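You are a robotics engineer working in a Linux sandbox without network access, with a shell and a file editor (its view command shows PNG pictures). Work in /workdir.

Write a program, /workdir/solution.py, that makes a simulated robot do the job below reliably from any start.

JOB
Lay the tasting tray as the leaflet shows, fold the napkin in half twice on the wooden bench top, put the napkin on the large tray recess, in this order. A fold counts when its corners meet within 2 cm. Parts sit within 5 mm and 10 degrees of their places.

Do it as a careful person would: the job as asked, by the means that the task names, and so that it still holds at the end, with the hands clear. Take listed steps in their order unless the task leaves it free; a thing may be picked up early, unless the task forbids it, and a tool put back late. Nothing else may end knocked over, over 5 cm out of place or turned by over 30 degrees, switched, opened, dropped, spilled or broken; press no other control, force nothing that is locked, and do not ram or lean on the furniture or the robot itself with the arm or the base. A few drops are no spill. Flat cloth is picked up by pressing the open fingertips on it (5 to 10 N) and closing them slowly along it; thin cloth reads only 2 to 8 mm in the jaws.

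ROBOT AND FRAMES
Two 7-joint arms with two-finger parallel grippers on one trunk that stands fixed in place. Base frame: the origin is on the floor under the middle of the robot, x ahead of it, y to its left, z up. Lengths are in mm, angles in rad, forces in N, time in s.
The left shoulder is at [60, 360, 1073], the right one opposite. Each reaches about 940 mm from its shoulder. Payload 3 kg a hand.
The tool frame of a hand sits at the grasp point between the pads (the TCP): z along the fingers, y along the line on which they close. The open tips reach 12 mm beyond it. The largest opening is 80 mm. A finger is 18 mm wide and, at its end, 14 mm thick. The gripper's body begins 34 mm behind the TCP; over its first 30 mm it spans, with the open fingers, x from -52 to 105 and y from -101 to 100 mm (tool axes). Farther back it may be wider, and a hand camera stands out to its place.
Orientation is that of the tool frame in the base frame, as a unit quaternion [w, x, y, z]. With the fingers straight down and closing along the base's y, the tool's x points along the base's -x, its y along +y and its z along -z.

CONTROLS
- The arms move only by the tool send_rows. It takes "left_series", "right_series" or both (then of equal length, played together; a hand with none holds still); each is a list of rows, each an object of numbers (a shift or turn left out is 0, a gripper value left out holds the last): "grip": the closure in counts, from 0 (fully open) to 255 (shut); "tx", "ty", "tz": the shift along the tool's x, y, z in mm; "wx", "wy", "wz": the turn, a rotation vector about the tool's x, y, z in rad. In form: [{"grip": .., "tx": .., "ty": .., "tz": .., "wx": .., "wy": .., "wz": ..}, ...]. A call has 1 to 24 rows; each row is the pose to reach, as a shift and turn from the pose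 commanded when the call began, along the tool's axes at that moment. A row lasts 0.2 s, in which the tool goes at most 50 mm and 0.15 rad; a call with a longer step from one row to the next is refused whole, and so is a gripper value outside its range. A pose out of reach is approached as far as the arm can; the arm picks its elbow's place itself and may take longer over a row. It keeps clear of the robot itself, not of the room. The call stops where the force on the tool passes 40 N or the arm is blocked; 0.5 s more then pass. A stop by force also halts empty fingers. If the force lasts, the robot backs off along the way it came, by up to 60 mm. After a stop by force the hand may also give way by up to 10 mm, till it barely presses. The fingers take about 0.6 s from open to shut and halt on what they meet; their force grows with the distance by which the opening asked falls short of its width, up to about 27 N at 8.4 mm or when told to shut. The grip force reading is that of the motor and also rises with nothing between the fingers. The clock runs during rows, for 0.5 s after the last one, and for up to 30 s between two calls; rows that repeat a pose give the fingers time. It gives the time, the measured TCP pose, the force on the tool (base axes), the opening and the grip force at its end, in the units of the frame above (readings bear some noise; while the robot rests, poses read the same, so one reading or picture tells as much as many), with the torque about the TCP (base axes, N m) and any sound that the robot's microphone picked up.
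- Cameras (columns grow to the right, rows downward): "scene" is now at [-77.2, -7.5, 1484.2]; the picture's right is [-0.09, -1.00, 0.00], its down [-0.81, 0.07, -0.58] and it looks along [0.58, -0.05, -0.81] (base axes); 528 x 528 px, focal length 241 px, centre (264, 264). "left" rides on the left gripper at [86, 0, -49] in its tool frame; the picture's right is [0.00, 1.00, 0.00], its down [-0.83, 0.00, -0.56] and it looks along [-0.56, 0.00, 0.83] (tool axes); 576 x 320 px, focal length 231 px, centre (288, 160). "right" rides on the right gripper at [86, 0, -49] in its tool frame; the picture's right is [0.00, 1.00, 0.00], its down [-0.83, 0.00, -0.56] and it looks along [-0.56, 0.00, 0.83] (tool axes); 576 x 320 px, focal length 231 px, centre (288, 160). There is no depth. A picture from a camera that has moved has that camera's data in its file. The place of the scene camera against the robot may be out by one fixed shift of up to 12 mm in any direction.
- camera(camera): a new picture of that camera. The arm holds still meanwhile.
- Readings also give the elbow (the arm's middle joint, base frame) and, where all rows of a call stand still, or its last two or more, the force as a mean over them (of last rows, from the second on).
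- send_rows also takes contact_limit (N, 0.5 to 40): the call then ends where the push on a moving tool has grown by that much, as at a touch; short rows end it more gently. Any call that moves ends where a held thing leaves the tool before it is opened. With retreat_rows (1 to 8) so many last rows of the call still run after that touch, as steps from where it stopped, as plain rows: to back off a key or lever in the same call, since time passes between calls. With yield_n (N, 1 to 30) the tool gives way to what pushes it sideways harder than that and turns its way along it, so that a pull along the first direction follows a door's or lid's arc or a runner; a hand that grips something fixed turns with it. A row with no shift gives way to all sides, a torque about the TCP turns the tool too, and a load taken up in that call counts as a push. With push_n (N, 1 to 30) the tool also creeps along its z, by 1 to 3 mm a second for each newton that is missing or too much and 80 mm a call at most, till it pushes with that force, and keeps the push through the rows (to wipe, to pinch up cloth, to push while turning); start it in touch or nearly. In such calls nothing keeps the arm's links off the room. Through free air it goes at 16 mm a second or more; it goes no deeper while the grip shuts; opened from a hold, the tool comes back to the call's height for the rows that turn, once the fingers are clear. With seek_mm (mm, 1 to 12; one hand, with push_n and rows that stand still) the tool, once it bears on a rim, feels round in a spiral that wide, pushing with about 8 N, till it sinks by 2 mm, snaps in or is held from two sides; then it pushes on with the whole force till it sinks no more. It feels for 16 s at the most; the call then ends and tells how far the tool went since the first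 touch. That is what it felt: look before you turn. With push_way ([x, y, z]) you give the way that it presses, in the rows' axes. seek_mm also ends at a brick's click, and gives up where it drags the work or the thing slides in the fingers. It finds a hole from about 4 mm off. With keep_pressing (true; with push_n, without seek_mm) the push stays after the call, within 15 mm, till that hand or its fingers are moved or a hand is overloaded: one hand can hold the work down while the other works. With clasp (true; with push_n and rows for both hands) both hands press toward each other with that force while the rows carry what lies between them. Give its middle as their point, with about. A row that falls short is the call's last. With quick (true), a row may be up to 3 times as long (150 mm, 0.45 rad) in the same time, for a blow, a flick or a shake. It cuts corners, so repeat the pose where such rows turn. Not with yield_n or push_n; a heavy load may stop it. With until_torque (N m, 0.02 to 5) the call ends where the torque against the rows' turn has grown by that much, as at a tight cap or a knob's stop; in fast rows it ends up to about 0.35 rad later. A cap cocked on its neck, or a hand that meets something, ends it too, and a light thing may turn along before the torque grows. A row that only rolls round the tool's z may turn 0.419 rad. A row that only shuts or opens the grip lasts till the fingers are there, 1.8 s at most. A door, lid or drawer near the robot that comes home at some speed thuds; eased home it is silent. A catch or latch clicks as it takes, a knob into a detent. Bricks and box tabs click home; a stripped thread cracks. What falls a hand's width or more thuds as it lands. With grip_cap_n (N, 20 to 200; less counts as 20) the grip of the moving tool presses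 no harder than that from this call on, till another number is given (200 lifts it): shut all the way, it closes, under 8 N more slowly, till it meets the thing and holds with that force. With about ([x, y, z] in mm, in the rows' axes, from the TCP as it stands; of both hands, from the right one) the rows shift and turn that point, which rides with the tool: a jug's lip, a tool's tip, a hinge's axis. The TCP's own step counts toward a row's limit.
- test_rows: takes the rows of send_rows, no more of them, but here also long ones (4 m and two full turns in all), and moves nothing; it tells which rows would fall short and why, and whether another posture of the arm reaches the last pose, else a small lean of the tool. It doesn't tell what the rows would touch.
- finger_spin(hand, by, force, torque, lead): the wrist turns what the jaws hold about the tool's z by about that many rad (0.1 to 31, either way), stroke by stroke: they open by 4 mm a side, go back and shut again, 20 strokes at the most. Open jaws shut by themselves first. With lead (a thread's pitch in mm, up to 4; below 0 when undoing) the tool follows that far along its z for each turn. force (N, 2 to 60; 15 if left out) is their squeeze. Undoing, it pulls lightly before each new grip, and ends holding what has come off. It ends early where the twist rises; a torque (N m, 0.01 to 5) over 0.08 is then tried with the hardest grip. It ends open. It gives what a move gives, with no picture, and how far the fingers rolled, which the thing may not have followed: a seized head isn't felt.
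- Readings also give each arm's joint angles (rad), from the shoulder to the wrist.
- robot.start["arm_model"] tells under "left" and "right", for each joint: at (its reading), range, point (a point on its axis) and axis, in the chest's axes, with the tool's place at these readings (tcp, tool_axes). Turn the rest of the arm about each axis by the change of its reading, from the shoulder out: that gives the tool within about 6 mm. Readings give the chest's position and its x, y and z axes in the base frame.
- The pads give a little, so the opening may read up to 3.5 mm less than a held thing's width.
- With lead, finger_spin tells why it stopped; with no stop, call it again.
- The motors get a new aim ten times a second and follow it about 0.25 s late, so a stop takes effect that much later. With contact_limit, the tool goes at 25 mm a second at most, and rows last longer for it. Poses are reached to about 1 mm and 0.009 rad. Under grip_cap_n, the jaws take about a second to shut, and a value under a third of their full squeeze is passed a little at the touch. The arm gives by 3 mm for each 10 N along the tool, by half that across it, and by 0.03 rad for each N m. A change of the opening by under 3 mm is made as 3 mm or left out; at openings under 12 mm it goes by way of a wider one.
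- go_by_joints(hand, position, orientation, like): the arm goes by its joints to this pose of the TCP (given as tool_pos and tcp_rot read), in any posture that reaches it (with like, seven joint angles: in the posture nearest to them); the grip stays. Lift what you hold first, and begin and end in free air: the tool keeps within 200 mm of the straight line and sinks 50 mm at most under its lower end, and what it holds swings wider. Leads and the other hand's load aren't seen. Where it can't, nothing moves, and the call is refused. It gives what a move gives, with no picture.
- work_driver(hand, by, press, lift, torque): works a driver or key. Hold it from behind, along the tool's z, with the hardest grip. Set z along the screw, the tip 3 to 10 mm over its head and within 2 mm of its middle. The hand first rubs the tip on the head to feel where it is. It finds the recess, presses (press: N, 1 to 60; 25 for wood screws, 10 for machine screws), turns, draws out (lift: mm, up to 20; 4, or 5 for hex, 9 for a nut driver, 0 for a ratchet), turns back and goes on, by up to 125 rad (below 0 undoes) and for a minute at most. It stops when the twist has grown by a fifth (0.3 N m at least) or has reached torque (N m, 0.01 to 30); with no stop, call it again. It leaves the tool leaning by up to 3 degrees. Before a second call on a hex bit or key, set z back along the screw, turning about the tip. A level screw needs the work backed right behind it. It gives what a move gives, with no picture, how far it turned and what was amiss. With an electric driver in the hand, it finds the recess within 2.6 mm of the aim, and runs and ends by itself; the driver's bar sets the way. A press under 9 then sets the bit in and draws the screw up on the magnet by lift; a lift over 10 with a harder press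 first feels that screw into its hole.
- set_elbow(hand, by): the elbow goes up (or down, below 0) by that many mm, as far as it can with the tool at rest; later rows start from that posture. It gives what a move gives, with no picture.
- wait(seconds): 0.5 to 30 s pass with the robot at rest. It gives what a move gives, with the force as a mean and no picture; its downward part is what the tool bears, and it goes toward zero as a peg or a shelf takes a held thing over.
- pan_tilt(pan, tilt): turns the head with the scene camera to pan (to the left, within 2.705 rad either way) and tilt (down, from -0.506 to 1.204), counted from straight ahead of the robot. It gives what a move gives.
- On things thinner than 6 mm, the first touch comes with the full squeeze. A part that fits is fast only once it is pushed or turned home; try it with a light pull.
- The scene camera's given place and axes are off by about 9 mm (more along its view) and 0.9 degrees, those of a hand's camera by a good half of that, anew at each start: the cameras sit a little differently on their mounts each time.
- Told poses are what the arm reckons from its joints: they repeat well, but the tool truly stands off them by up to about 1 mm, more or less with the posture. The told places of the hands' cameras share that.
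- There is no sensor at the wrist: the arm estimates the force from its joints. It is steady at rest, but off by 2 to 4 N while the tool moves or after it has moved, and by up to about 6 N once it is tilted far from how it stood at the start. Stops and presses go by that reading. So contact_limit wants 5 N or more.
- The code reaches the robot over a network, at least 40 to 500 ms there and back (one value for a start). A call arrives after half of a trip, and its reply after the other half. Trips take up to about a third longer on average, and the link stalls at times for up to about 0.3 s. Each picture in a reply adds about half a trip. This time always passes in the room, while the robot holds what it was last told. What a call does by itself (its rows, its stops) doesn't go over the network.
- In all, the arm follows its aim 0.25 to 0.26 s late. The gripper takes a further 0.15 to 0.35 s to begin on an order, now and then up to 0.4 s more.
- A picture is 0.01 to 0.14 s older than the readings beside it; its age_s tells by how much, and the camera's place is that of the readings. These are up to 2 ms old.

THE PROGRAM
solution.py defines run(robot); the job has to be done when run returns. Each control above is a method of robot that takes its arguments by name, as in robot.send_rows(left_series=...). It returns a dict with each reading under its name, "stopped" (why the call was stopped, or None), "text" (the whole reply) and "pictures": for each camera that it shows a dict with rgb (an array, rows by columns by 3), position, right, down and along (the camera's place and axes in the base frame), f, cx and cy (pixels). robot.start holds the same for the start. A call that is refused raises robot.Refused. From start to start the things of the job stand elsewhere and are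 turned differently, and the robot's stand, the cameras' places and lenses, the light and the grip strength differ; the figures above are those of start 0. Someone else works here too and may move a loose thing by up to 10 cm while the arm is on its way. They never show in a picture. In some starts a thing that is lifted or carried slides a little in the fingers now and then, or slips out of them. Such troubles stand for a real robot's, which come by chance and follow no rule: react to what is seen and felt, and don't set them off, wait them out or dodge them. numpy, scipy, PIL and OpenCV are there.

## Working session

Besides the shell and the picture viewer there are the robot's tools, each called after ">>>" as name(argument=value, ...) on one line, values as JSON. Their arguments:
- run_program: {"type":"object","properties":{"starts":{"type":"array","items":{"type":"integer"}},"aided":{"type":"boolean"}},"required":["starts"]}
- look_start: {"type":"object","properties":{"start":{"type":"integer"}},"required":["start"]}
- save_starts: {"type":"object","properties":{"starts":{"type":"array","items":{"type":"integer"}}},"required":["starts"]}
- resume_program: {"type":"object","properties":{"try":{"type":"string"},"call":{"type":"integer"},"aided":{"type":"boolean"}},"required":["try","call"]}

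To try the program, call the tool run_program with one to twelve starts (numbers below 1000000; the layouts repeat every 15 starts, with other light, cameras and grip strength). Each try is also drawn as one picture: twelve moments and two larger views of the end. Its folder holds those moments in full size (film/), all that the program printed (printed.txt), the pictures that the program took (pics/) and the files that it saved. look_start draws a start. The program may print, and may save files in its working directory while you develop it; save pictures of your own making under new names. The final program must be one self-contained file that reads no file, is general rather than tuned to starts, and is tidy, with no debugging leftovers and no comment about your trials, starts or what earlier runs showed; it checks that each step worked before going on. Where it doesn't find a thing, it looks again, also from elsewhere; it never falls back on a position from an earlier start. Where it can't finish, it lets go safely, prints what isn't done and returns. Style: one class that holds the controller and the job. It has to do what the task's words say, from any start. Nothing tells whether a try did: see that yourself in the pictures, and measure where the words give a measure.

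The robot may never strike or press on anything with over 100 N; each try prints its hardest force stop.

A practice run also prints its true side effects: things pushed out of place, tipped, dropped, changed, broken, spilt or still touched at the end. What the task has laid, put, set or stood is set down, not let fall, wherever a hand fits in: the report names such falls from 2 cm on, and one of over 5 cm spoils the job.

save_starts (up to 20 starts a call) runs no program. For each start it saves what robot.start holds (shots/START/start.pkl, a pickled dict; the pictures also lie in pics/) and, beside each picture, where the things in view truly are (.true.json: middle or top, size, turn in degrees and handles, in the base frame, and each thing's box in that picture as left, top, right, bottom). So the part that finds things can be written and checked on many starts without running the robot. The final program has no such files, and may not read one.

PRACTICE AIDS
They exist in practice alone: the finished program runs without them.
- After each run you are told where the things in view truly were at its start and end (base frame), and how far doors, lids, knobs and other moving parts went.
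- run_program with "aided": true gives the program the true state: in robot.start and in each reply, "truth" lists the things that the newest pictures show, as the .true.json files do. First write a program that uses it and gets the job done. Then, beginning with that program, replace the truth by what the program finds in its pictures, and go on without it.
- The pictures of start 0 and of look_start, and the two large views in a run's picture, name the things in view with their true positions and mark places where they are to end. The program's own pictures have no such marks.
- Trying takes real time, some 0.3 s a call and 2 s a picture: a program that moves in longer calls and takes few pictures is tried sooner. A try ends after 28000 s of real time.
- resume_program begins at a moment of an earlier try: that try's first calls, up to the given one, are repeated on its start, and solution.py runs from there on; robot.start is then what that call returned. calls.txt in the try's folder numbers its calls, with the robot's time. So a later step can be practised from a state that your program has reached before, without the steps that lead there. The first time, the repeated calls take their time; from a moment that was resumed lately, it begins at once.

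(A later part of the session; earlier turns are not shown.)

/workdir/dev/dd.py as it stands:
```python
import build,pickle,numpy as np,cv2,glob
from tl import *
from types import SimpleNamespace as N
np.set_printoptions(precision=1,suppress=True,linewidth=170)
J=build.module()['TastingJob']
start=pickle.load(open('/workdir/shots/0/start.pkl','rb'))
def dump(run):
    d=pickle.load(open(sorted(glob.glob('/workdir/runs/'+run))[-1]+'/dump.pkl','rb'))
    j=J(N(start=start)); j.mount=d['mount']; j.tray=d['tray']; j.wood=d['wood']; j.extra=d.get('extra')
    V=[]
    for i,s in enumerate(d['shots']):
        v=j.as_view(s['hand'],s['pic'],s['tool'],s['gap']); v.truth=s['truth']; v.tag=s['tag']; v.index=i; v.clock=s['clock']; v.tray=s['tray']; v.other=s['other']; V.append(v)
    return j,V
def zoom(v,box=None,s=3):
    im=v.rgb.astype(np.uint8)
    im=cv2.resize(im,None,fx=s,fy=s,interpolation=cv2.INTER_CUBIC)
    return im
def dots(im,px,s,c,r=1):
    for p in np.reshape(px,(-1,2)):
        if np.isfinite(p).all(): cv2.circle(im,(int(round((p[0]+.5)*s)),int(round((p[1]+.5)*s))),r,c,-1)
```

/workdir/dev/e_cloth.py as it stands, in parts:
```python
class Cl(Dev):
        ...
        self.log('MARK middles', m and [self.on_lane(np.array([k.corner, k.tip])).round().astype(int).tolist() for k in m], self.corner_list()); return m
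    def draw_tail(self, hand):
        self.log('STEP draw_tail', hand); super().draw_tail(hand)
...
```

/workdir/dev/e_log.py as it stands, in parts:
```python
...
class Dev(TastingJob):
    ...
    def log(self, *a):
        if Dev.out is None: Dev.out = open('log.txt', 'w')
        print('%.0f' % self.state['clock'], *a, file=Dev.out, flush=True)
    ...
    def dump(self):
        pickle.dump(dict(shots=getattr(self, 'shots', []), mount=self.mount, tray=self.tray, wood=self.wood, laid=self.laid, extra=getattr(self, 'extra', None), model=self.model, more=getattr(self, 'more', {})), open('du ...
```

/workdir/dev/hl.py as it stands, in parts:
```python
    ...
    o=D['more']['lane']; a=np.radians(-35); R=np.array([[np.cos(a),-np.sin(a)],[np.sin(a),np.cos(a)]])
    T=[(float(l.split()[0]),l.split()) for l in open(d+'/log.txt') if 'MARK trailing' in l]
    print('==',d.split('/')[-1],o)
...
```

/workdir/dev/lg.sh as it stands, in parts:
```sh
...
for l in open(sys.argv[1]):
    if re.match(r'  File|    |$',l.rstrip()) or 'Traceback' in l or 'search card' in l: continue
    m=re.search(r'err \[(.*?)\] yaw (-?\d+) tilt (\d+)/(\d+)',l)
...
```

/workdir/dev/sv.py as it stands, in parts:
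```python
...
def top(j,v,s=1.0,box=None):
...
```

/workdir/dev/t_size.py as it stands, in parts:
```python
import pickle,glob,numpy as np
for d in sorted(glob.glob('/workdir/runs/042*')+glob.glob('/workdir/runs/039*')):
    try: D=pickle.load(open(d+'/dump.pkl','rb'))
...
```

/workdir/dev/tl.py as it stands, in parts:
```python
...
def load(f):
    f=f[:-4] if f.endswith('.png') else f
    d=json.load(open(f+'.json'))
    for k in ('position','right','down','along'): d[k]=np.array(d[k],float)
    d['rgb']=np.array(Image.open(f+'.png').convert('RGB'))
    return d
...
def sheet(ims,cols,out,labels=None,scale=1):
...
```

>>> run_program(starts=[0,1,2,3,4,5,6,7,9,12,13,14], aided=true)

```text
start 0: the program ran to its end; ended at 697 s after 401 calls; force stops 0; side effects: none; picture: runs/053_start0/film.png
truly, at the start (base frame, mm): tasting tray middle [801.0, -197.0, 747.0], turned -90.0 degrees; flavour card middle [612.0, 190.0, 773.0], turned -82.0 degrees; iced petit four middle [612.0, -121.0, 763.0], turned -117.0 degrees; iced petit four middle [702.0, 166.0, 758.0], turned -60.0 degrees; iced petit four middle [611.0, -215.0, 763.0], turned 45.0 degrees; iced petit four middle [672.0, 90.0, 761.0], turned -90.0 degrees; cake fork middle [572.0, -366.0, 746.0], turned 0.0 degrees; cake fork middle [639.0, -364.0, 746.0], turned 15.0 degrees; napkin middle [824.0, 244.0, 758.0], its own corners [[816.0, 341.0, 741.0], [766.0, 268.0, 741.0], [832.0, 112.0, 741.0], [938.0, 290.0, 741.0]], 35% lying open; wooden bench top top [874.0, 370.0, 740.0], turned -90.0 degrees; large tray recess top [802.0, -95.0, 749.0], turned -90.0 degrees; clothes peg middle [642.0, 395.0, 748.0], turned -10.0 degrees; sample plate middle [635.0, -83.0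, 743.0], turned -90.0 degrees
truly, at the end (base frame, mm): tasting tray middle [801.0, -198.0, 747.0], turned -90.0 degrees; flavour card middle [879.0, -298.0, 782.0], turned -90.0 degrees; iced petit four middle [814.0, -242.0, 766.0], turned 180.0 degrees; iced petit four middle [813.0, -306.0, 767.0], turned 0.0 degrees; iced petit four middle [743.0, -240.0, 766.0], turned 0.0 degrees; iced petit four middle [743.0, -307.0, 766.0], turned -90.0 degrees; cake fork middle [778.0, -357.0, 755.0], turned -89.0 degrees; cake fork middle [778.0, -391.0, 755.0], turned -90.0 degrees; napkin middle [742.0, 200.0, 742.0], its own corners [[771.0, 339.0, 757.0], [837.0, 44.0, 747.0], [611.0, 38.0, 747.0], [589.0, 350.0, 741.0]], 80% lying open; wooden bench top top [874.0, 370.0, 740.0], turned -90.0 degrees; large tray recess top [801.0, -96.0, 749.0], turned -90.0 degrees; clothes peg middle [642.0, 395.0, 748.0], turned -10.0 degrees; sample plate middle [635.0, -83.0, 743.0], turned -90.0 degrees

start 1: the program ran to its end; ended at 1027 s after 501 calls; force stops 0; side effects: none; picture: runs/053_start1/film.png
truly, at the start (base frame, mm): tasting tray middle [841.0, -161.0, 747.0], turned -91.0 degrees; flavour card middle [689.0, 194.0, 773.0], turned -77.0 degrees; iced petit four middle [628.0, -146.0, 763.0], turned 91.0 degrees; iced petit four middle [603.0, 19.0, 761.0], turned -89.0 degrees; iced petit four middle [671.0, -231.0, 763.0], turned 85.0 degrees; iced petit four middle [628.0, -49.0, 763.0], turned 78.0 degrees; cake fork middle [594.0, -339.0, 746.0], turned 163.0 degrees; cake fork middle [692.0, -365.0, 746.0], turned 1.0 degrees; napkin middle [769.0, 231.0, 757.0], its own corners [[746.0, 321.0, 742.0], [732.0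, 242.0, 749.0], [831.0, 117.0, 741.0], [781.0, 278.0, 761.0]], 25% lying open; wooden bench top top [874.0, 370.0, 740.0], turned -90.0 degrees; large tray recess top [843.0, -59.0, 749.0], turned -91.0 degrees; clothes peg middle [642.0, 395.0, 748.0], turned -10.0 degrees; sample plate middle [654.0, -90.0, 743.0], turned -91.0 degrees
truly, at the end (base frame, mm): tasting tray middle [841.0, -160.0, 747.0], turned -91.0 degrees; flavour card middle [919.0, -262.0, 782.0], turned -91.0 degrees; iced petit four middle [853.0, -204.0, 766.0], turned 88.0 degrees; iced petit four middle [853.0, -270.0, 767.0], turned 180.0 degrees; iced petit four middle [783.0, -202.0, 766.0], turned -1.0 degrees; iced petit four middle [783.0, -268.0, 766.0], turned 89.0 degrees; cake fork middle [817.0, -320.0, 755.0], turned -90.0 degrees; cake fork middle [816.0, -352.0, 755.0], turned -91.0 degrees; napkin middle [842.0, -61.0, 752.0], its own corners [[764.0, 5.0, 751.0], [773.0, 19.0, 750.0], [776.0, 31.0, 750.0], [765.0, 6.0, 751.0]], 26% lying open; wooden bench top top [874.0, 370.0, 740.0], turned -90.0 degrees; large tray recess top [843.0, -58.0, 749.0], turned -91.0 degrees; sample plate middle [654.0, -90.0, 743.0], turned -91.0 degrees; leaflet middle [1085.0, -53.0, 873.0], turned -90.0 degrees

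start 2: the program ran to its end; ended at 843 s after 404 calls; force stops 1, the hardest at 40 N; side effects: none; picture: runs/053_start2/film.png
truly, at the start (base frame, mm): tasting tray middle [805.0, -197.0, 747.0], turned -92.0 degrees; flavour card middle [628.0, 268.0, 773.0], turned -88.0 degrees; iced petit four middle [627.0, 34.0, 763.0], turned 53.0 degrees; iced petit four middle [581.0, -43.0, 762.0], turned 166.0 degrees; iced petit four middle [648.0, -64.0, 763.0], turned -3.0 degrees; iced petit four middle [713.0, 152.0, 757.0], turned 164.0 degrees; cake fork middle [584.0, -343.0, 746.0], turned -7.0 degrees; cake fork middle [638.0, -362.0, 746.0], turned 2.0 degrees; napkin middle [815.0, 249.0, 760.0], its own corners [[804.0, 341.0, 742.0], [786.0, 246.0, 741.0], [837.0, 108.0, 741.0], [889.0, 300.0, 741.0]], 25% lying open; wooden bench top top [874.0, 370.0, 740.0], turned -90.0 degrees; large tray recess top [809.0, -95.0, 749.0], turned -92.0 degrees; clothes peg middle [642.0, 395.0, 748.0], turned -10.0 degrees; sample plate middle [626.0, -105.0, 743.0], turned -92.0 degrees
truly, at the end (base frame, mm): tasting tray middle [805.0, -197.0, 747.0], turned -92.0 degrees; flavour card middle [880.0, -301.0, 782.0], turned -92.0 degrees; iced petit four middle [815.0, -241.0, 766.0], turned -2.0 degrees; iced petit four middle [813.0, -306.0, 767.0], turned 88.0 degrees; iced petit four middle [746.0, -238.0, 766.0], turned -2.0 degrees; iced petit four middle [744.0, -304.0, 766.0], turned 88.0 degrees; cake fork middle [777.0, -354.0, 755.0], turned -92.0 degrees; cake fork middle [776.0, -389.0, 755.0], turned -92.0 degrees; napkin middle [732.0, 216.0, 743.0], its own corners [[788.0, 81.0, 742.0], [612.0, 51.0,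 741.0], [572.0, 355.0, 752.0], [794.0, 381.0, 743.0]], 78% lying open; wooden bench top top [874.0, 370.0, 740.0], turned -90.0 degrees; large tray recess top [809.0, -95.0, 749.0], turned -92.0 degrees; clothes peg middle [642.0, 395.0, 748.0], turned -10.0 degrees

start 3: the program ran to its end; ended at 648 s after 375 calls; force stops 1, the hardest at 40 N; side effects: none; picture: runs/053_start3/film.png
truly, at the start (base frame, mm): tasting tray middle [815.0, -215.0, 747.0], turned -92.0 degrees; flavour card middle [618.0, 234.0, 773.0], turned -113.0 degrees; iced petit four middle [654.0, 51.0, 763.0], turned 81.0 degrees; iced petit four middle [741.0, 73.0, 758.0], turned 92.0 degrees; iced petit four middle [649.0, -227.0, 763.0], turned -15.0 degrees; iced petit four middle [580.0, -169.0, 761.0], turned -64.0 degrees; cake fork middle [615.0, -368.0, 746.0], turned 1.0 degrees; cake fork middle [648.0, -345.0, 746.0], turned 0.0 degrees; napkin middle [816.0, 236.0, 756.0], its own corners [[796.0, 327.0, 741.0], [765.0, 253.0, 741.0], [818.0, 109.0, 741.0], [924.0, 284.0, 741.0]], 36% lying open; wooden bench top top [874.0, 370.0, 740.0], turned -90.0 degrees; large tray recess top [818.0, -113.0, 749.0], turned -92.0 degrees; sample plate middle [634.0, -102.0, 743.0], turned -94.0 degrees; clothes peg middle [642.0, 395.0, 748.0], turned -10.0 degrees
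truly, at the end (base frame, mm): tasting tray middle [815.0, -215.0, 747.0], turned -92.0 degrees; flavour card middle [890.0, -317.0, 782.0], turned -92.0 degrees; iced petit four middle [827.0, -258.0, 766.0], turned -2.0 degrees; iced petit four middle [823.0, -324.0, 767.0], turned 89.0 degrees; iced petit four middle [754.0, -256.0, 766.0], turned -92.0 degrees; iced petit four middle [753.0, -321.0, 766.0], turned -92.0 degrees; cake fork middle [788.0, -373.0, 755.0], turned -92.0 degrees; cake fork middle [787.0, -407.0, 755.0], turned -91.0 degrees; napkin middle [741.0, 214.0, 742.0], its own corners [[775.0, 355.0, 753.0], [809.0, 63.0, 742.0], [610.0, 55.0, 741.0], [592.0, 365.0, 741.0]], 78% lying open; wooden bench top top [874.0, 370.0, 740.0], turned -90.0 degrees; large tray recess top [818.0, -113.0, 749.0], turned -92.0 degrees; clothes peg middle [642.0, 395.0, 748.0], turned -10.0 degrees

start 4: the program ran to its end; ended at 1274 s after 606 calls; force stops 0; side effects: none; picture: runs/053_start4/film.png
truly, at the start (base frame, mm): tasting tray middle [800.0, -234.0, 747.0], turned -87.0 degrees; flavour card middle [593.0, 83.0, 773.0], turned -107.0 degrees; iced petit four middle [627.0, -184.0, 763.0], turned -86.0 degrees; iced petit four middle [728.0, 38.0, 758.0], turned -138.0 degrees; iced petit four middle [600.0, -265.0, 763.0], turned -76.0 degrees; iced petit four middle [575.0, -31.0, 761.0], turned -74.0 degrees; cake fork middle [597.0, -411.0, 746.0], turned 11.0 degrees; cake fork middle [645.0, -391.0, 746.0], turned 6.0 degrees; napkin middle [822.0, 156.0, 758.0], its own corners [[801.0, 248.0, 741.0], [767.0, 168.0, 741.0], [824.0, -15.0, 741.0], [858.0, 207.0, 743.0]], 31% lying open; wooden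 bench top top [874.0, 320.0, 740.0], turned -90.0 degrees; large tray recess top [794.0, -133.0, 749.0], turned -87.0 degrees; sample plate middle [627.0, -145.0, 743.0], turned -90.0 degrees; clothes peg middle [642.0, 345.0, 748.0], turned -10.0 degrees
truly, at the end (base frame, mm): tasting tray middle [800.0, -236.0, 747.0], turned -87.0 degrees; napkin middle [729.0, 160.0, 743.0], its own corners [[776.0, 311.0, 755.0], [763.0, 17.0, 744.0], [595.0, 5.0, 748.0], [590.0, 313.0, 741.0]], 73% lying open; wooden bench top top [874.0, 320.0, 740.0], turned -90.0 degrees; large tray recess top [794.0, -135.0, 749.0], turned -87.0 degrees; clothes peg middle [642.0, 345.0, 748.0], turned -10.0 degrees; sample plate middle [627.0, -145.0, 743.0], turned -90.0 degrees; leaflet middle [1058.0, -50.0, 873.0], turned -89.0 degrees; teal t-shirt middle [818.0, 590.0, 742.0], its own corners (two of the hem, then the upper outer ends) [[587.0, 757.0, 742.0], [587.0, 424.0, 742.0], [933.0, 338.0, 743.0], [933.0, 842.0, 743.0]], the middle of its top edge [1021.0, 590.0, 742.0], 100% lying open

start 5: the program ran to its end; ended at 1176 s after 628 calls; force stops 1, the hardest at 40 N; side effects: none; picture: runs/053_start5/film.png
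truly, at the start (base frame, mm): tasting tray middle [815.0, -287.0, 747.0], turned -87.0 degrees; flavour card middle [618.0, 69.0, 773.0], turned -102.0 degrees; iced petit four middle [654.0, -252.0, 763.0], turned 78.0 degrees; iced petit four middle [626.0, -328.0, 764.0], turned -173.0 degrees; iced petit four middle [673.0, 92.0, 757.0], turned 168.0 degrees; iced petit four middle [585.0, -136.0, 762.0], turned -9.0 degrees; cake fork middle [563.0, -325.0, 746.0], turned 177.0 degrees; cake fork middle [659.0, -440.0, 746.0], turned 4.0 degrees; napkin middle [812.0, 108.0, 758.0], its own corners [[796.0, 202.0, 742.0], [768.0, 112.0, 741.0], [843.0, -27.0, 741.0], [853.0, 147.0, 745.0]], 27% lying open; wooden bench top top [874.0, 270.0, 740.0], turned -90.0 degrees; large tray recess top [811.0, -185.0, 749.0], turned -87.0 degrees; clothes peg middle [642.0, 295.0, 748.0], turned -10.0 degrees
truly, at the end (base frame, mm): tasting tray middle [815.0, -287.0, 747.0], turned -87.0 degrees; napkin middle [674.0, 112.0, 743.0], its own corners [[599.0, 275.0, 741.0], [596.0, 256.0, 741.0], [624.0, -56.0, 747.0], [589.0, -30.0, 748.0]], 51% lying open; wooden bench top top [874.0, 270.0, 740.0], turned -90.0 degrees; large tray recess top [810.0, -185.0, 749.0], turned -87.0 degrees; clothes peg middle [642.0, 295.0, 748.0], turned -10.0 degrees; sample plate middle [627.0, -195.0, 743.0], turned -90.0 degrees; teal t-shirt middle [818.0, 540.0, 742.0], its own corners (two of the hem, then the upper outer ends) [[587.0, 707.0, 742.0], [587.0, 374.0, 742.0], [933.0, 288.0, 743.0], [933.0, 792.0, 743.0]], the middle of its top edge [1021.0, 540.0, 742.0], 100% lying open; leaflet middle [1057.0, -94.0, 873.0], turned -88.0 degrees

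start 6: the program ran to its end; ended at 1185 s after 524 calls; force stops 0; side effects: tas napkin is still touched; picture: runs/053_start6/film.png
truly, at the start (base frame, mm): tasting tray middle [819.0, -194.0, 747.0], turned -90.0 degrees; flavour card middle [628.0, 165.0, 773.0], turned -91.0 degrees; iced petit four middle [685.0, 114.0, 757.0], turned -142.0 degrees; iced petit four middle [586.0, -42.0, 762.0], turned -171.0 degrees; iced petit four middle [621.0, -228.0, 763.0], turned -170.0 degrees; iced petit four middle [681.0, 244.0, 757.0], turned 95.0 degrees; cake fork middle [586.0, -365.0, 746.0], turned -161.0 degrees; cake fork middle [663.0, -347.0, 746.0], turned -3.0 degrees; napkin middle [826.0, 265.0, 759.0], its own corners [[808.0, 359.0, 741.0], [784.0, 275.0, 741.0], [862.0, 129.0, 741.0], [912.0, 313.0, 741.0]], 25% lying open; wooden bench top top [874.0, 370.0, 740.0], turned -90.0 degrees; large tray recess top [818.0, -92.0, 749.0], turned -90.0 degrees; clothes peg middle [642.0, 395.0, 748.0], turned -10.0 degrees; sample plate middle [634.0, -106.0, 743.0], turned -86.0 degrees
truly, at the end (base frame, mm): tasting tray middle [818.0, -193.0, 747.0], turned -90.0 degrees; flavour card middle [897.0, -292.0, 782.0], turned -90.0 degrees; iced petit four middle [831.0, -236.0, 766.0], turned 90.0 degrees; iced petit four middle [831.0, -302.0, 767.0], turned 90.0 degrees; iced petit four middle [761.0, -236.0, 766.0], turned 0.0 degrees; iced petit four middle [760.0, -302.0, 766.0], turned 90.0 degrees; cake fork middle [798.0, -354.0, 755.0], turned -91.0 degrees; cake fork middle [796.0, -387.0, 755.0], turned -90.0 degrees; napkin middle [682.0, 198.0, 744.0], its own corners [[524.0, 250.0, 774.0], [825.0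, 278.0, 741.0], [842.0, 279.0, 741.0], [533.0, 271.0, 757.0]], 49% lying open; large tray recess top [818.0, -91.0, 749.0], turned -90.0 degrees; clothes peg middle [642.0, 395.0, 748.0], turned -10.0 degrees; sample plate middle [634.0, -106.0, 743.0], turned -86.0 degrees

start 7: the program ran to its end; ended at 766 s after 458 calls; force stops 0; side effects: none; picture: runs/053_start7/film.png
truly, at the start (base frame, mm): tasting tray middle [794.0, -167.0, 747.0], turned -90.0 degrees; flavour card middle [689.0, 221.0, 773.0], turned -78.0 degrees; iced petit four middle [616.0, -33.0, 763.0], turned -145.0 degrees; iced petit four middle [582.0, 67.0, 762.0], turned -64.0 degrees; iced petit four middle [627.0, -160.0, 763.0], turned -86.0 degrees; iced petit four middle [726.0, 131.0, 757.0], turned -85.0 degrees; cake fork middle [601.0, -288.0, 746.0], turned 2.0 degrees; cake fork middle [645.0, -303.0, 746.0], turned -1.0 degrees; napkin middle [820.0, 261.0, 756.0], its own corners [[786.0, 373.0, 741.0], [776.0, 286.0, 741.0], [840.0, 144.0, 741.0], [935.0, 329.0, 741.0]], 37% lying open; wooden bench top top [874.0, 420.0, 740.0], turned -90.0 degrees; large tray recess top [794.0, -65.0, 749.0], turned -90.0 degrees; sample plate middle [626.0, -45.0, 743.0], turned -89.0 degrees; clothes peg middle [642.0, 445.0, 748.0], turned -10.0 degrees
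truly, at the end (base frame, mm): tasting tray middle [794.0, -166.0, 747.0], turned -90.0 degrees; flavour card middle [873.0, -265.0, 782.0], turned -90.0 degrees; iced petit four middle [807.0, -209.0, 766.0], turned -180.0 degrees; iced petit four middle [807.0, -274.0, 767.0], turned -180.0 degrees; iced petit four middle [737.0, -208.0, 766.0], turned -90.0 degrees; iced petit four middle [737.0, -274.0, 766.0], turned 179.0 degrees; cake fork middle [772.0, -324.0, 755.0], turned -90.0 degrees; cake fork middle [772.0, -360.0, 755.0], turned -90.0 degrees; napkin middle [754.0, 255.0, 743.0], its own corners [[798.0, 417.0, 756.0], [787.0, 119.0, 742.0], [644.0, 85.0, 753.0], [604.0, 394.0, 743.0]], 71% lying open; wooden bench top top [874.0, 420.0, 740.0], turned -90.0 degrees; large tray recess top [794.0, -64.0, 749.0], turned -90.0 degrees; clothes peg middle [642.0, 445.0, 748.0], turned -10.0 degrees

start 9: the program ran to its end; ended at 742 s after 378 calls; force stops 0; side effects: none; picture: runs/053_start9/film.png
truly, at the start (base frame, mm): tasting tray middle [803.0, -187.0, 747.0], turned -92.0 degrees; flavour card middle [727.0, 143.0, 773.0], turned -85.0 degrees; iced petit four middle [596.0, -117.0, 763.0], turned 27.0 degrees; iced petit four middle [669.0, 237.0, 758.0], turned -175.0 degrees; iced petit four middle [581.0, -205.0, 762.0], turned -153.0 degrees; iced petit four middle [602.0, 48.0, 763.0], turned 1.0 degrees; cake fork middle [600.0, -354.0, 746.0], turned -8.0 degrees; cake fork middle [650.0, -329.0, 746.0], turned -11.0 degrees; napkin middle [813.0, 230.0, 757.0], its own corners [[798.0, 333.0, 741.0], [767.0, 249.0, 741.0], [836.0, 89.0, 741.0], [922.0, 303.0, 741.0]], 35% lying open; wooden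 bench top top [874.0, 370.0, 740.0], turned -90.0 degrees; large tray recess top [806.0, -85.0, 749.0], turned -92.0 degrees; sample plate middle [627.0, -83.0, 743.0], turned -90.0 degrees; clothes peg middle [642.0, 395.0, 748.0], turned -10.0 degrees
truly, at the end (base frame, mm): tasting tray middle [803.0, -187.0, 747.0], turned -92.0 degrees; flavour card middle [878.0, -291.0, 782.0], turned -92.0 degrees; iced petit four middle [813.0, -230.0, 766.0], turned -2.0 degrees; iced petit four middle [812.0, -296.0, 767.0], turned 178.0 degrees; iced petit four middle [744.0, -228.0, 766.0], turned 178.0 degrees; iced petit four middle [742.0, -294.0, 766.0], turned -2.0 degrees; cake fork middle [774.0, -346.0, 755.0], turned -92.0 degrees; cake fork middle [772.0, -379.0, 756.0], turned -92.0 degrees; napkin middle [720.0, 217.0, 744.0], its own corners [[797.0, 67.0, 741.0], [792.0, 368.0, 742.0], [555.0, 359.0, 741.0], [616.0, 55.0, 747.0]], 76% lying open; wooden bench top top [874.0, 370.0, 740.0], turned -90.0 degrees; large tray recess top [806.0, -85.0, 749.0], turned -92.0 degrees; clothes peg middle [642.0, 395.0, 748.0], turned -10.0 degrees

start 12: the program ran to its end; ended at 892 s after 505 calls; force stops 0; side effects: none; picture: runs/053_start12/film.png
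truly, at the start (base frame, mm): tasting tray middle [814.0, -221.0, 747.0], turned -87.0 degrees; flavour card middle [586.0, 122.0, 773.0], turned -93.0 degrees; iced petit four middle [596.0, -189.0, 763.0], turned 151.0 degrees; iced petit four middle [615.0, -117.0, 764.0], turned 109.0 degrees; iced petit four middle [638.0, -263.0, 763.0], turned -178.0 degrees; iced petit four middle [677.0, 72.0, 757.0], turned -145.0 degrees; cake fork middle [611.0, -384.0, 746.0], turned -3.0 degrees; cake fork middle [663.0, -387.0, 746.0], turned 3.0 degrees; napkin middle [821.0, 174.0, 753.0], its own corners [[807.0, 261.0, 742.0], [799.0, 169.0, 741.0], [850.0, 37.0, 741.0], [897.0, 237.0, 741.0]], 29% lying open; wooden bench top top [874.0, 320.0, 740.0], turned -90.0 degrees; large tray recess top [809.0, -119.0, 749.0], turned -87.0 degrees; clothes peg middle [642.0, 345.0, 748.0], turned -10.0 degrees; sample plate middle [613.0, -147.0, 743.0], turned -88.0 degrees
truly, at the end (base frame, mm): tasting tray middle [814.0, -221.0, 747.0], turned -87.0 degrees; flavour card middle [898.0, -317.0, 782.0], turned -87.0 degrees; iced petit four middle [828.0, -263.0, 766.0], turned -86.0 degrees; iced petit four middle [833.0, -328.0, 767.0], turned -87.0 degrees; iced petit four middle [759.0, -268.0, 766.0], turned 3.0 degrees; iced petit four middle [762.0, -333.0, 766.0], turned 94.0 degrees; cake fork middle [800.0, -380.0, 755.0], turned -87.0 degrees; cake fork middle [803.0, -415.0, 755.0], turned -87.0 degrees; napkin middle [806.0, -118.0, 752.0], its own corners [[731.0, -45.0, 751.0], [732.0, -56.0, 753.0], [726.0, -45.0, 753.0], [728.0, -47.0, 752.0]], 26% lying open; wooden bench top top [874.0, 320.0, 740.0], turned -90.0 degrees; large tray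 recess top [808.0, -119.0, 749.0], turned -87.0 degrees; sample plate middle [613.0, -147.0, 743.0], turned -88.0 degrees; leaflet middle [1076.0, -44.0, 873.0], turned -87.0 degrees

start 13: the program ran to its end; ended at 1058 s after 575 calls; force stops 0; side effects: tas napkin is still touched; picture: runs/053_start13/film.png
truly, at the start (base frame, mm): tasting tray middle [823.0, -244.0, 747.0], turned -87.0 degrees; flavour card middle [622.0, 136.0, 773.0], turned -87.0 degrees; iced petit four middle [598.0, -51.0, 763.0], turned 70.0 degrees; iced petit four middle [684.0, 110.0, 758.0], turned -48.0 degrees; iced petit four middle [650.0, -261.0, 763.0], turned 79.0 degrees; iced petit four middle [647.0, -119.0, 763.0], turned -26.0 degrees; cake fork middle [560.0, -189.0, 746.0], turned 180.0 degrees; cake fork middle [610.0, -376.0, 746.0], turned 153.0 degrees; napkin middle [808.0, 211.0, 757.0], its own corners [[813.0, 298.0, 742.0], [771.0, 222.0, 741.0], [844.0, 76.0, 741.0], [897.0, 252.0, 741.0]], 26% lying open; wooden bench top top [874.0, 320.0, 740.0], turned -90.0 degrees; large tray recess top [817.0, -142.0, 749.0], turned -87.0 degrees; sample plate middle [627.0, -145.0, 743.0], turned -90.0 degrees; clothes peg middle [642.0, 345.0, 748.0], turned -10.0 degrees
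truly, at the end (base frame, mm): tasting tray middle [823.0, -244.0, 747.0], turned -87.0 degrees; iced petit four middle [837.0, -287.0, 766.0], turned -177.0 degrees; napkin middle [775.0, 78.0, 756.0], its own corners [[580.0, 111.0, 750.0], [882.0, 156.0, 745.0], [754.0, 45.0, 850.0], [711.0, 113.0, 745.0]], 33% lying open; wooden bench top top [874.0, 320.0, 740.0], turned -90.0 degrees; large tray recess top [817.0, -143.0, 749.0], turned -87.0 degrees; sample plate middle [626.0, -145.0, 743.0], turned -90.0 degrees; clothes peg middle [642.0, 345.0, 748.0], turned -10.0 degrees; leaflet middle [1064.0, -175.0, 873.0], turned -91.0 degrees

start 14: the program ran to its end; ended at 1235 s after 628 calls; force stops 1, the hardest at 40 N; side effects: tas napkin is still touched; picture: runs/053_start14/film.png
truly, at the start (base frame, mm): tasting tray middle [822.0, -214.0, 747.0], turned -91.0 degrees; flavour card middle [611.0, 154.0, 773.0], turned -65.0 degrees; iced petit four middle [639.0, -12.0, 763.0], turned 83.0 degrees; iced petit four middle [681.0, 148.0, 758.0], turned -133.0 degrees; iced petit four middle [632.0, -202.0, 763.0], turned -91.0 degrees; iced petit four middle [627.0, -99.0, 763.0], turned -96.0 degrees; cake fork middle [665.0, -389.0, 746.0], turned 13.0 degrees; cake fork middle [602.0, -406.0, 746.0], turned -169.0 degrees; napkin middle [806.0, 206.0, 757.0], its own corners [[786.0, 296.0, 742.0], [765.0, 223.0, 741.0], [828.0, 71.0, 741.0], [899.0, 263.0, 741.0]], 31% lying open; wooden bench top top [874.0, 320.0, 740.0], turned -90.0 degrees; large tray recess top [824.0, -112.0, 749.0], turned -91.0 degrees; sample plate middle [624.0, -137.0, 743.0], turned -94.0 degrees; clothes peg middle [642.0,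 345.0, 748.0], turned -10.0 degrees
truly, at the end (base frame, mm): tasting tray middle [821.0, -214.0, 747.0], turned -91.0 degrees; iced petit four middle [833.0, -257.0, 766.0], turned -1.0 degrees; napkin middle [744.0, 153.0, 757.0], its own corners [[797.0, 314.0, 755.0], [814.0, 21.0, 818.0], [630.0, -18.0, 755.0], [588.0, 285.0, 741.0]], 72% lying open; large tray recess top [823.0, -112.0, 749.0], turned -91.0 degrees; clothes peg middle [642.0, 345.0, 748.0], turned -10.0 degrees; sample plate middle [624.0, -137.0, 743.0], turned -94.0 degrees; leaflet middle [1069.0, -109.0, 873.0], turned -94.0 degrees; teal t-shirt middle [819.0, 590.0, 742.0], its own corners (two of the hem, then the upper outer ends) [[587.0, 756.0, 742.0], [587.0, 423.0, 742.0], [933.0, 337.0, 743.0], [933.0, 842.0, 743.0]], the middle of its top edge [1021.0, 590.0, 742.0], 100% lying open
```

```bash
cd /workdir/dev; cat > rs.py <<'E'
import sys,glob,re
# rs.py RUN: the napkin's story, short
for d in sorted(glob.glob('/workdir/runs/'+sys.argv[1]+'*'),key=lambda s:int(s.split('start')[-1].split('_')[0])):
    L=open(d+'/log.txt').read().split('\n'); k=[i for i,l in enumerate(L) if 'LAID' in l]
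    out='== '+d.split('/')[-1]+(' TRAYFAIL' if k and 'Traceback' in ' '.join(L[:k[0]]) else '')+' '
    for l in L[k[0] if k else 0:]:
        w=re.sub(r'\s+',' ',l).replace('[ ','[').replace(', ',',').replace('array','').split(' ')
        if len(w)<2: continue
        t,r=w[0],' '.join(w[2:])
        if w[1]=='pinch': out+=' P('+re.sub(r'[lr] y\S+ p\S+ gap ','',r)[:-1]+')'
        elif w[1]=='caught': out+=' C(%s)'%' '.join(w[4:])
        elif w[1]=='stretch': out+=' S'+w[4]
        elif w[1]=='STEP' and w[2]=='draw_tail': out+=' TAIL'
        elif w[1]=='NOTE': out+=' !'+r[:40]
        elif w[1] in('STOP','SHORT'): out+=' '+w[1]
        elif w[1]=='MARK' and w[2]=='tips': out+=' K'+' '.join(w[3:5])
        elif w[1]=='MARK' and (len(sys.argv)<3 or re.search(sys.argv[2],r)): out+='\n'+t+' '+r
        elif 'Error' in l: out+='\n'+l
    print(out)
E
python3 rs.py 053 'ridge|middles|folded 311'
```

```text
== 053_start0 
504 ridge gap 44.0
516 middles None 267,127,1 217,54,1 283,-102,1 389,76,1 P(2.4 c3@60) C(c1@27) S336 K[102. -36.] P(2.0 c0@17) S261
672 middles [[[41,133],[196,141]],[[64,-177],[219,-162]]] 222,125,17 288,-170,7 62,-176,7 40,136,1 !the napkin is out of reach
679 middles [[[40,134],[195,140]],[[64,-177],[219,-162]]] 222,125,17 288,-170,7 62,-176,7 40,136,1 !the napkin is out of reach
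686 middles [[[40,133],[195,141]],[[64,-176],[219,-162]]] 222,125,17 288,-170,7 62,-176,7 40,136,1 !the napkin is out of reach
694 middles [[[39,134],[195,140]],[[64,-176],[219,-162]]] 222,125,17 288,-170,7 62,-176,7 40,136,1 !the napkin is out of reach
== 053_start1 
586 ridge gap 30.0
601 middles None 198,108,2 183,29,9 281,-97,1 232,64,21 P(6.8 c2@32) C(c0@44) S333 K[161. -42.] P(1.9 c1@9) S230
770 middles [[[9,131],[165,131]],[[37,-171],[192,-160]]] 273,-139,10 216,126,3 11,134,1 39,-174,1 P(1.9 c1@40; 1.9 c0@71) S265
835 folded 311 True 321x155 fill 0.97 [7 13] 56,-165,10 46,151,1 45,158,1 52,-153,8 P(3.5 c0@153)
== 053_start2 
613 ridge gap 30.0
628 middles None 256,127,2 238,32,1 289,-106,1 341,86,1 P(2.0 c2@45) C(c0@32 c1@65) S316 K[169. 45.] P(2.0 c3@15) S302
809 middles [[[29,138],[183,152]],[[64,-159],[219,-147]]] 240,-133,2 64,-163,1 24,141,12 246,167,3 !the napkin is out of reach
818 middles [[[28,138],[183,152]],[[64,-158],[220,-147]]] 240,-133,2 64,-163,1 24,141,12 246,167,3 !the napkin is out of reach
828 middles [[[27,138],[183,153]],[[64,-158],[219,-147]]] 240,-133,2 64,-163,1 24,141,12 246,167,3 !the napkin is out of reach
838 middles [[[27,138],[182,152]],[[64,-159],[219,-147]]] 240,-133,2 64,-163,1 24,141,12 246,167,3 !the napkin is out of reach
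== 053_start3 
463 ridge gap 30.0
475 middles None 247,113,1 216,39,1 269,-105,1 375,70,1 P(2.4 c3@55) C(c1@24) S377 K[102. -53.] P(2.1 c0@20) S268
623 middles [[[41,151],[196,153]],[[63,-155],[218,-146]]] 226,141,13 260,-151,2 61,-159,1 43,151,1 !the napkin is out of reach
630 middles [[[41,151],[196,153]],[[63,-156],[218,-147]]] 226,141,13 260,-151,2 61,-159,1 43,151,1 !the napkin is out of reach
637 middles [[[42,151],[197,153]],[[63,-156],[218,-146]]] 226,141,13 260,-151,2 61,-159,1 43,151,1 !the napkin is out of reach
645 middles [[[42,152],[198,153]],[[64,-155],[218,-146]]] 226,141,13 260,-151,2 61,-159,1 43,151,1 !the napkin is out of reach
== 053_start4 
565 ridge gap 30.0
580 middles None 253,84,1 219,4,1 276,-179,1 310,43,3 P(2.4 c2@52) C(c0@33) S362 K[135. -33.] P(2.0 c3@14) S255
726 middles [[[8,137],[163,147]],[[61,-169],[215,-147]]] 255,-149,1 62,-171,9 7,138,1 244,151,5 P(2.0 c3@69; 2.0 c0@40) S264
795 folded 311 False 337x167 fill 0.89 [24 39] 71,-176,7 44,-148,4 49,161,1 44,138,1
795 middles None 71,-176,7 44,-148,4 49,161,1 44,138,1 P(2.2 c2@145) !the hanging tip of the napkin was not ca TAIL
952 middles None 191,-83,1 303,-176,1 234,-80,10 204,-5,1 P(7.5 c2@26 c0@29) C(c1@14) S283 TAIL K[111. -13.] SHORT !a hand was stopped on its way to the nap TAIL
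1139 middles None 181,-11,3 257,-102,5 350,-116,3 63,-33,1 P(2.0 c3@40 c0@49) C(c1@16) S387 K[157. -35.] P(2.0 c0@17) S274
== 053_start5 
494 ridge gap 44.0
507 middles None 247,88,2 219,-2,1 294,-141,1 304,33,5 P(2.0 c2@36) C(c0@34) S357 K[147. -65.] !a hand was stopped on its way to the nap TAIL
628 middles None 231,-120,26 214,-118,3 53,-41,6 207,2,25 P(10.4 c3@9) C(c3@52 c0@60) S295 TAIL K[173. -37.] SHORT !a hand was stopped on its way to the nap SHORT TAIL
754 middles None 258,-148,14 168,-28,10 247,-105,9 217,-101,10 P(4.1 c3@63 c2@66) C(c0@26 c1@68) S260 TAIL K[49. -55.] P(29.5 c2@44) SHORT K[51. -70.] STOP P(3.4 c2@24) !the napkin slipped out of the fingers TAIL
919 middles None 196,-152,1 147,-54,3 36,-53,5 248,-5,27 P(3.4 c0@115) C(c2@27) S279 TAIL K[63. 25.] P(2.2 c0@12) S440 K[185. -55.] P(1.7 c1@18 c3@29) S256
1128 middles [[[-15,134],[141,142]],[[39,-163],[193,-141]]] -12,136,0 288,149,14 315,-150,11 36,-163,12 P(2.0 c1@134; 2.0 c2@123) S265
== 053_start6 
675 ridge gap 30.0
692 middles None 259,146,1 235,62,1 313,-84,1 363,100,1 P(2.2 c2@65) C(c0@22 c1@48) S305 TAIL K[61. 9.] P(2.3 c2@14) S439 K[134. -31.] P(9.1 c1@6 c3@17) S298
941 middles [[[11,148],[167,152]],[[40,-158],[196,-149]]] 241,-150,2 216,122,9 11,149,1 39,-161,1 P(1.9 c1@38; 1.9 c0@45) S257
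1011 folded 311 True 330x160 fill 0.93 [17 26] 69,-168,9 47,141,1 46,158,1 49,-153,1 !the napkin's end did not stay in the fin
1098 folded 311 True 318x157 fill 0.94 [17 28] -22,42,-23 276,65,1 293,66,1 -14,63,-7 !the napkin's end did not stay in the fin
1146 folded 311 True 317x157 fill 0.94 [17 28] -21,42,-24 276,65,1 293,66,1 -14,63,-7 !the napkin's end did not stay in the fin
== 053_start7 
587 ridge gap 44.0
598 middles None 235,111,1 225,24,1 290,-118,1 384,67,1 P(8.6 c3@48) C(c1@38 c0@56) S360 K[92. -37.] P(2.2 c0@19) S272
741 middles [[[52,130],[207,142]],[[95,-180],[248,-155]]] 247,155,16 237,-143,2 94,-178,13 53,131,3 !the napkin is out of reach
749 middles [[[53,130],[209,142]],[[97,-180],[251,-155]]] 247,155,16 237,-143,2 94,-178,13 53,131,3 !the napkin is out of reach
756 middles [[[53,132],[208,142]],[[95,-181],[248,-156]]] 247,155,16 237,-143,2 94,-178,13 53,131,3 !the napkin is out of reach
763 middles [[[52,131],[208,142]],[[96,-181],[250,-155]]] 247,155,16 237,-143,2 94,-178,13 53,131,3 !the napkin is out of reach
== 053_start9 
529 ridge gap 44.0
542 middles None 247,118,1 216,34,1 285,-126,1 371,88,1 P(2.3 c2@84) C(c0@30 c1@56) S322 K[134. -8.] P(2.0 c1@10) S263
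712 middles [[[7,142],[162,151]],[[66,-161],[215,-119]]] 246,-148,1 241,153,2 4,144,1 65,-160,7 !the napkin is out of reach
720 middles [[[7,143],[162,152]],[[66,-161],[216,-119]]] 246,-148,1 241,153,2 4,144,1 65,-160,7 !the napkin is out of reach
729 middles [[[8,142],[163,151]],[[66,-161],[216,-119]]] 246,-148,1 241,153,2 4,144,1 65,-160,7 !the napkin is out of reach
738 middles [[[7,142],[162,151]],[[66,-161],[216,-119]]] 246,-148,1 241,153,2 4,144,1 65,-160,7 !the napkin is out of reach
== 053_start12 
510 ridge gap 44.0
522 middles None 257,99,2 250,7,1 302,-124,1 348,76,1 P(2.1 c3@55) C(c1@28) S353 K[85. -12.] P(2.1 c0@19) S301
668 middles [[[44,164],[200,161]],[[42,-143],[198,-142]]] 234,160,12 229,-134,10 40,-147,1 45,163,7 P(4.0 c0@29; 2.1 c1@22) S265
728 folded 311 True 318x159 fill 0.96 [11 12] 54,164,4 56,-150,4 47,-156,7 49,154,8 P(1.9 c1@144)
== 053_start13 
496 ridge gap 30.0
509 middles None 264,134,2 222,58,1 295,-88,1 348,88,1 P(1.9 c3@57) C(c1@33) S363 K[110. -33.] P(1.9 c0@19) S264
641 middles [[[41,139],[196,146]],[[71,-175],[225,-152]]] 237,150,12 242,-151,2 72,-167,14 41,139,1 P(1.9 c0@35; 2.2 c1@28) S265
698 folded 311 False 329x225 fill 0.74 [62 214] 58,105,1 172,-161,4 -31,-86,-38 48,166,2
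698 middles None 58,105,1 172,-161,4 -31,-86,-38 48,166,2 P(2.4 c0@117) C(c1@13 c2@49) S271 TAIL K[134. -63.] SHORT !a hand was stopped on its way to the nap SHORT TAIL
829 middles None 248,-15,5 158,2,19 331,-165,1 144,-46,4 P(1.9 c3@22) C(c1@29 c2@70) S386 K[148. -92.] !a hand was stopped on its way to the nap TAIL
944 middles None 181,-146,3 231,-100,23 273,-181,2 113,33,2 P(1.9 c0@50 c1@63) C(c2@24 c1@67) S274 TAIL K[44. -82.] SHORT !a hand was stopped on its way to the nap SHORT TAIL
== 053_start14 
532 ridge gap 30.0
545 middles None 235,133,2 214,60,1 277,-92,1 348,100,1 P(2.1 c2@38) C(c0@19) S372 K[181. -21.] P(2.7 c1@24 c3@26) S244
687 middles None 214,-150,1 246,121,2 72,146,18 229,129,2 P(2.1 c3@15 c1@26) C(c0@24) S291 TAIL K[91. -69.] SHORT !a hand was stopped on its way to the nap SHORT TAIL
825 middles None 227,-159,16 265,-26,1 87,-67,8 201,-80,5 P(3.6 c3@34 c1@35) C(c0@22) S180 TAIL K[150. -41.] SHORT !a hand was stopped on its way to the nap SHORT TAIL
966 middles None 226,-106,13 317,-59,2 138,-34,7 260,-61,8 P(2.4 c1@22 c3@58) C(c1@51) S356 K[132. -92.] !a hand was stopped on its way to the nap TAIL
1105 middles None -9,-513,-114 14,-616,-166 67,-559,12 137,-446,1 P(4.5 c3@63) C(c1@27) S356 K[170. -4.] P(2.1 c0@17 c2@52) S263
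```

```bash
cd /workdir/dev; cat > mv2.py <<'E'
import sys,re
from sv import *
# mv2.py RUN cols scale regex: the survey picture before each log line that matches
ims=[];lab=[]
for d in sorted(glob.glob('/workdir/runs/'+sys.argv[1]+'*'),key=lambda s:int(s.split('start')[-1].split('_')[0])):
    name=d.split('/')[-1]; T=[float(l.split()[0]) for l in open(d+'/log.txt') if re.search(sys.argv[4],l)][:int(sys.argv[5]) if len(sys.argv)>5 else 99]
    if not T: continue
    j,V=dump(name); o=pickle.load(open(d+'/dump.pkl','rb'))['more']['lane'].origin; last=None
    for t in T:
        v=[v for v in V if v.clock<=t+.6 and v.hand=='left'][-1]
        C=np.array([x['own_corners'] for x in v.truth if x['name']=='napkin'])
        if last is not None and C.shape==last.shape and np.abs(C-last).max()<2: continue
        last=C; ims.append(top(j,v,float(sys.argv[3]),(520,920,o[1]-210,o[1]+210))); lab.append('%s t%.0f'%(name[9:],v.clock))
sheet(ims,int(sys.argv[2]),'/tmp/a.png',lab,1); print(len(ims))
E
python3 mv2.py 053 5 0.8 'middles \[|folded 311'
```

```text
17
```

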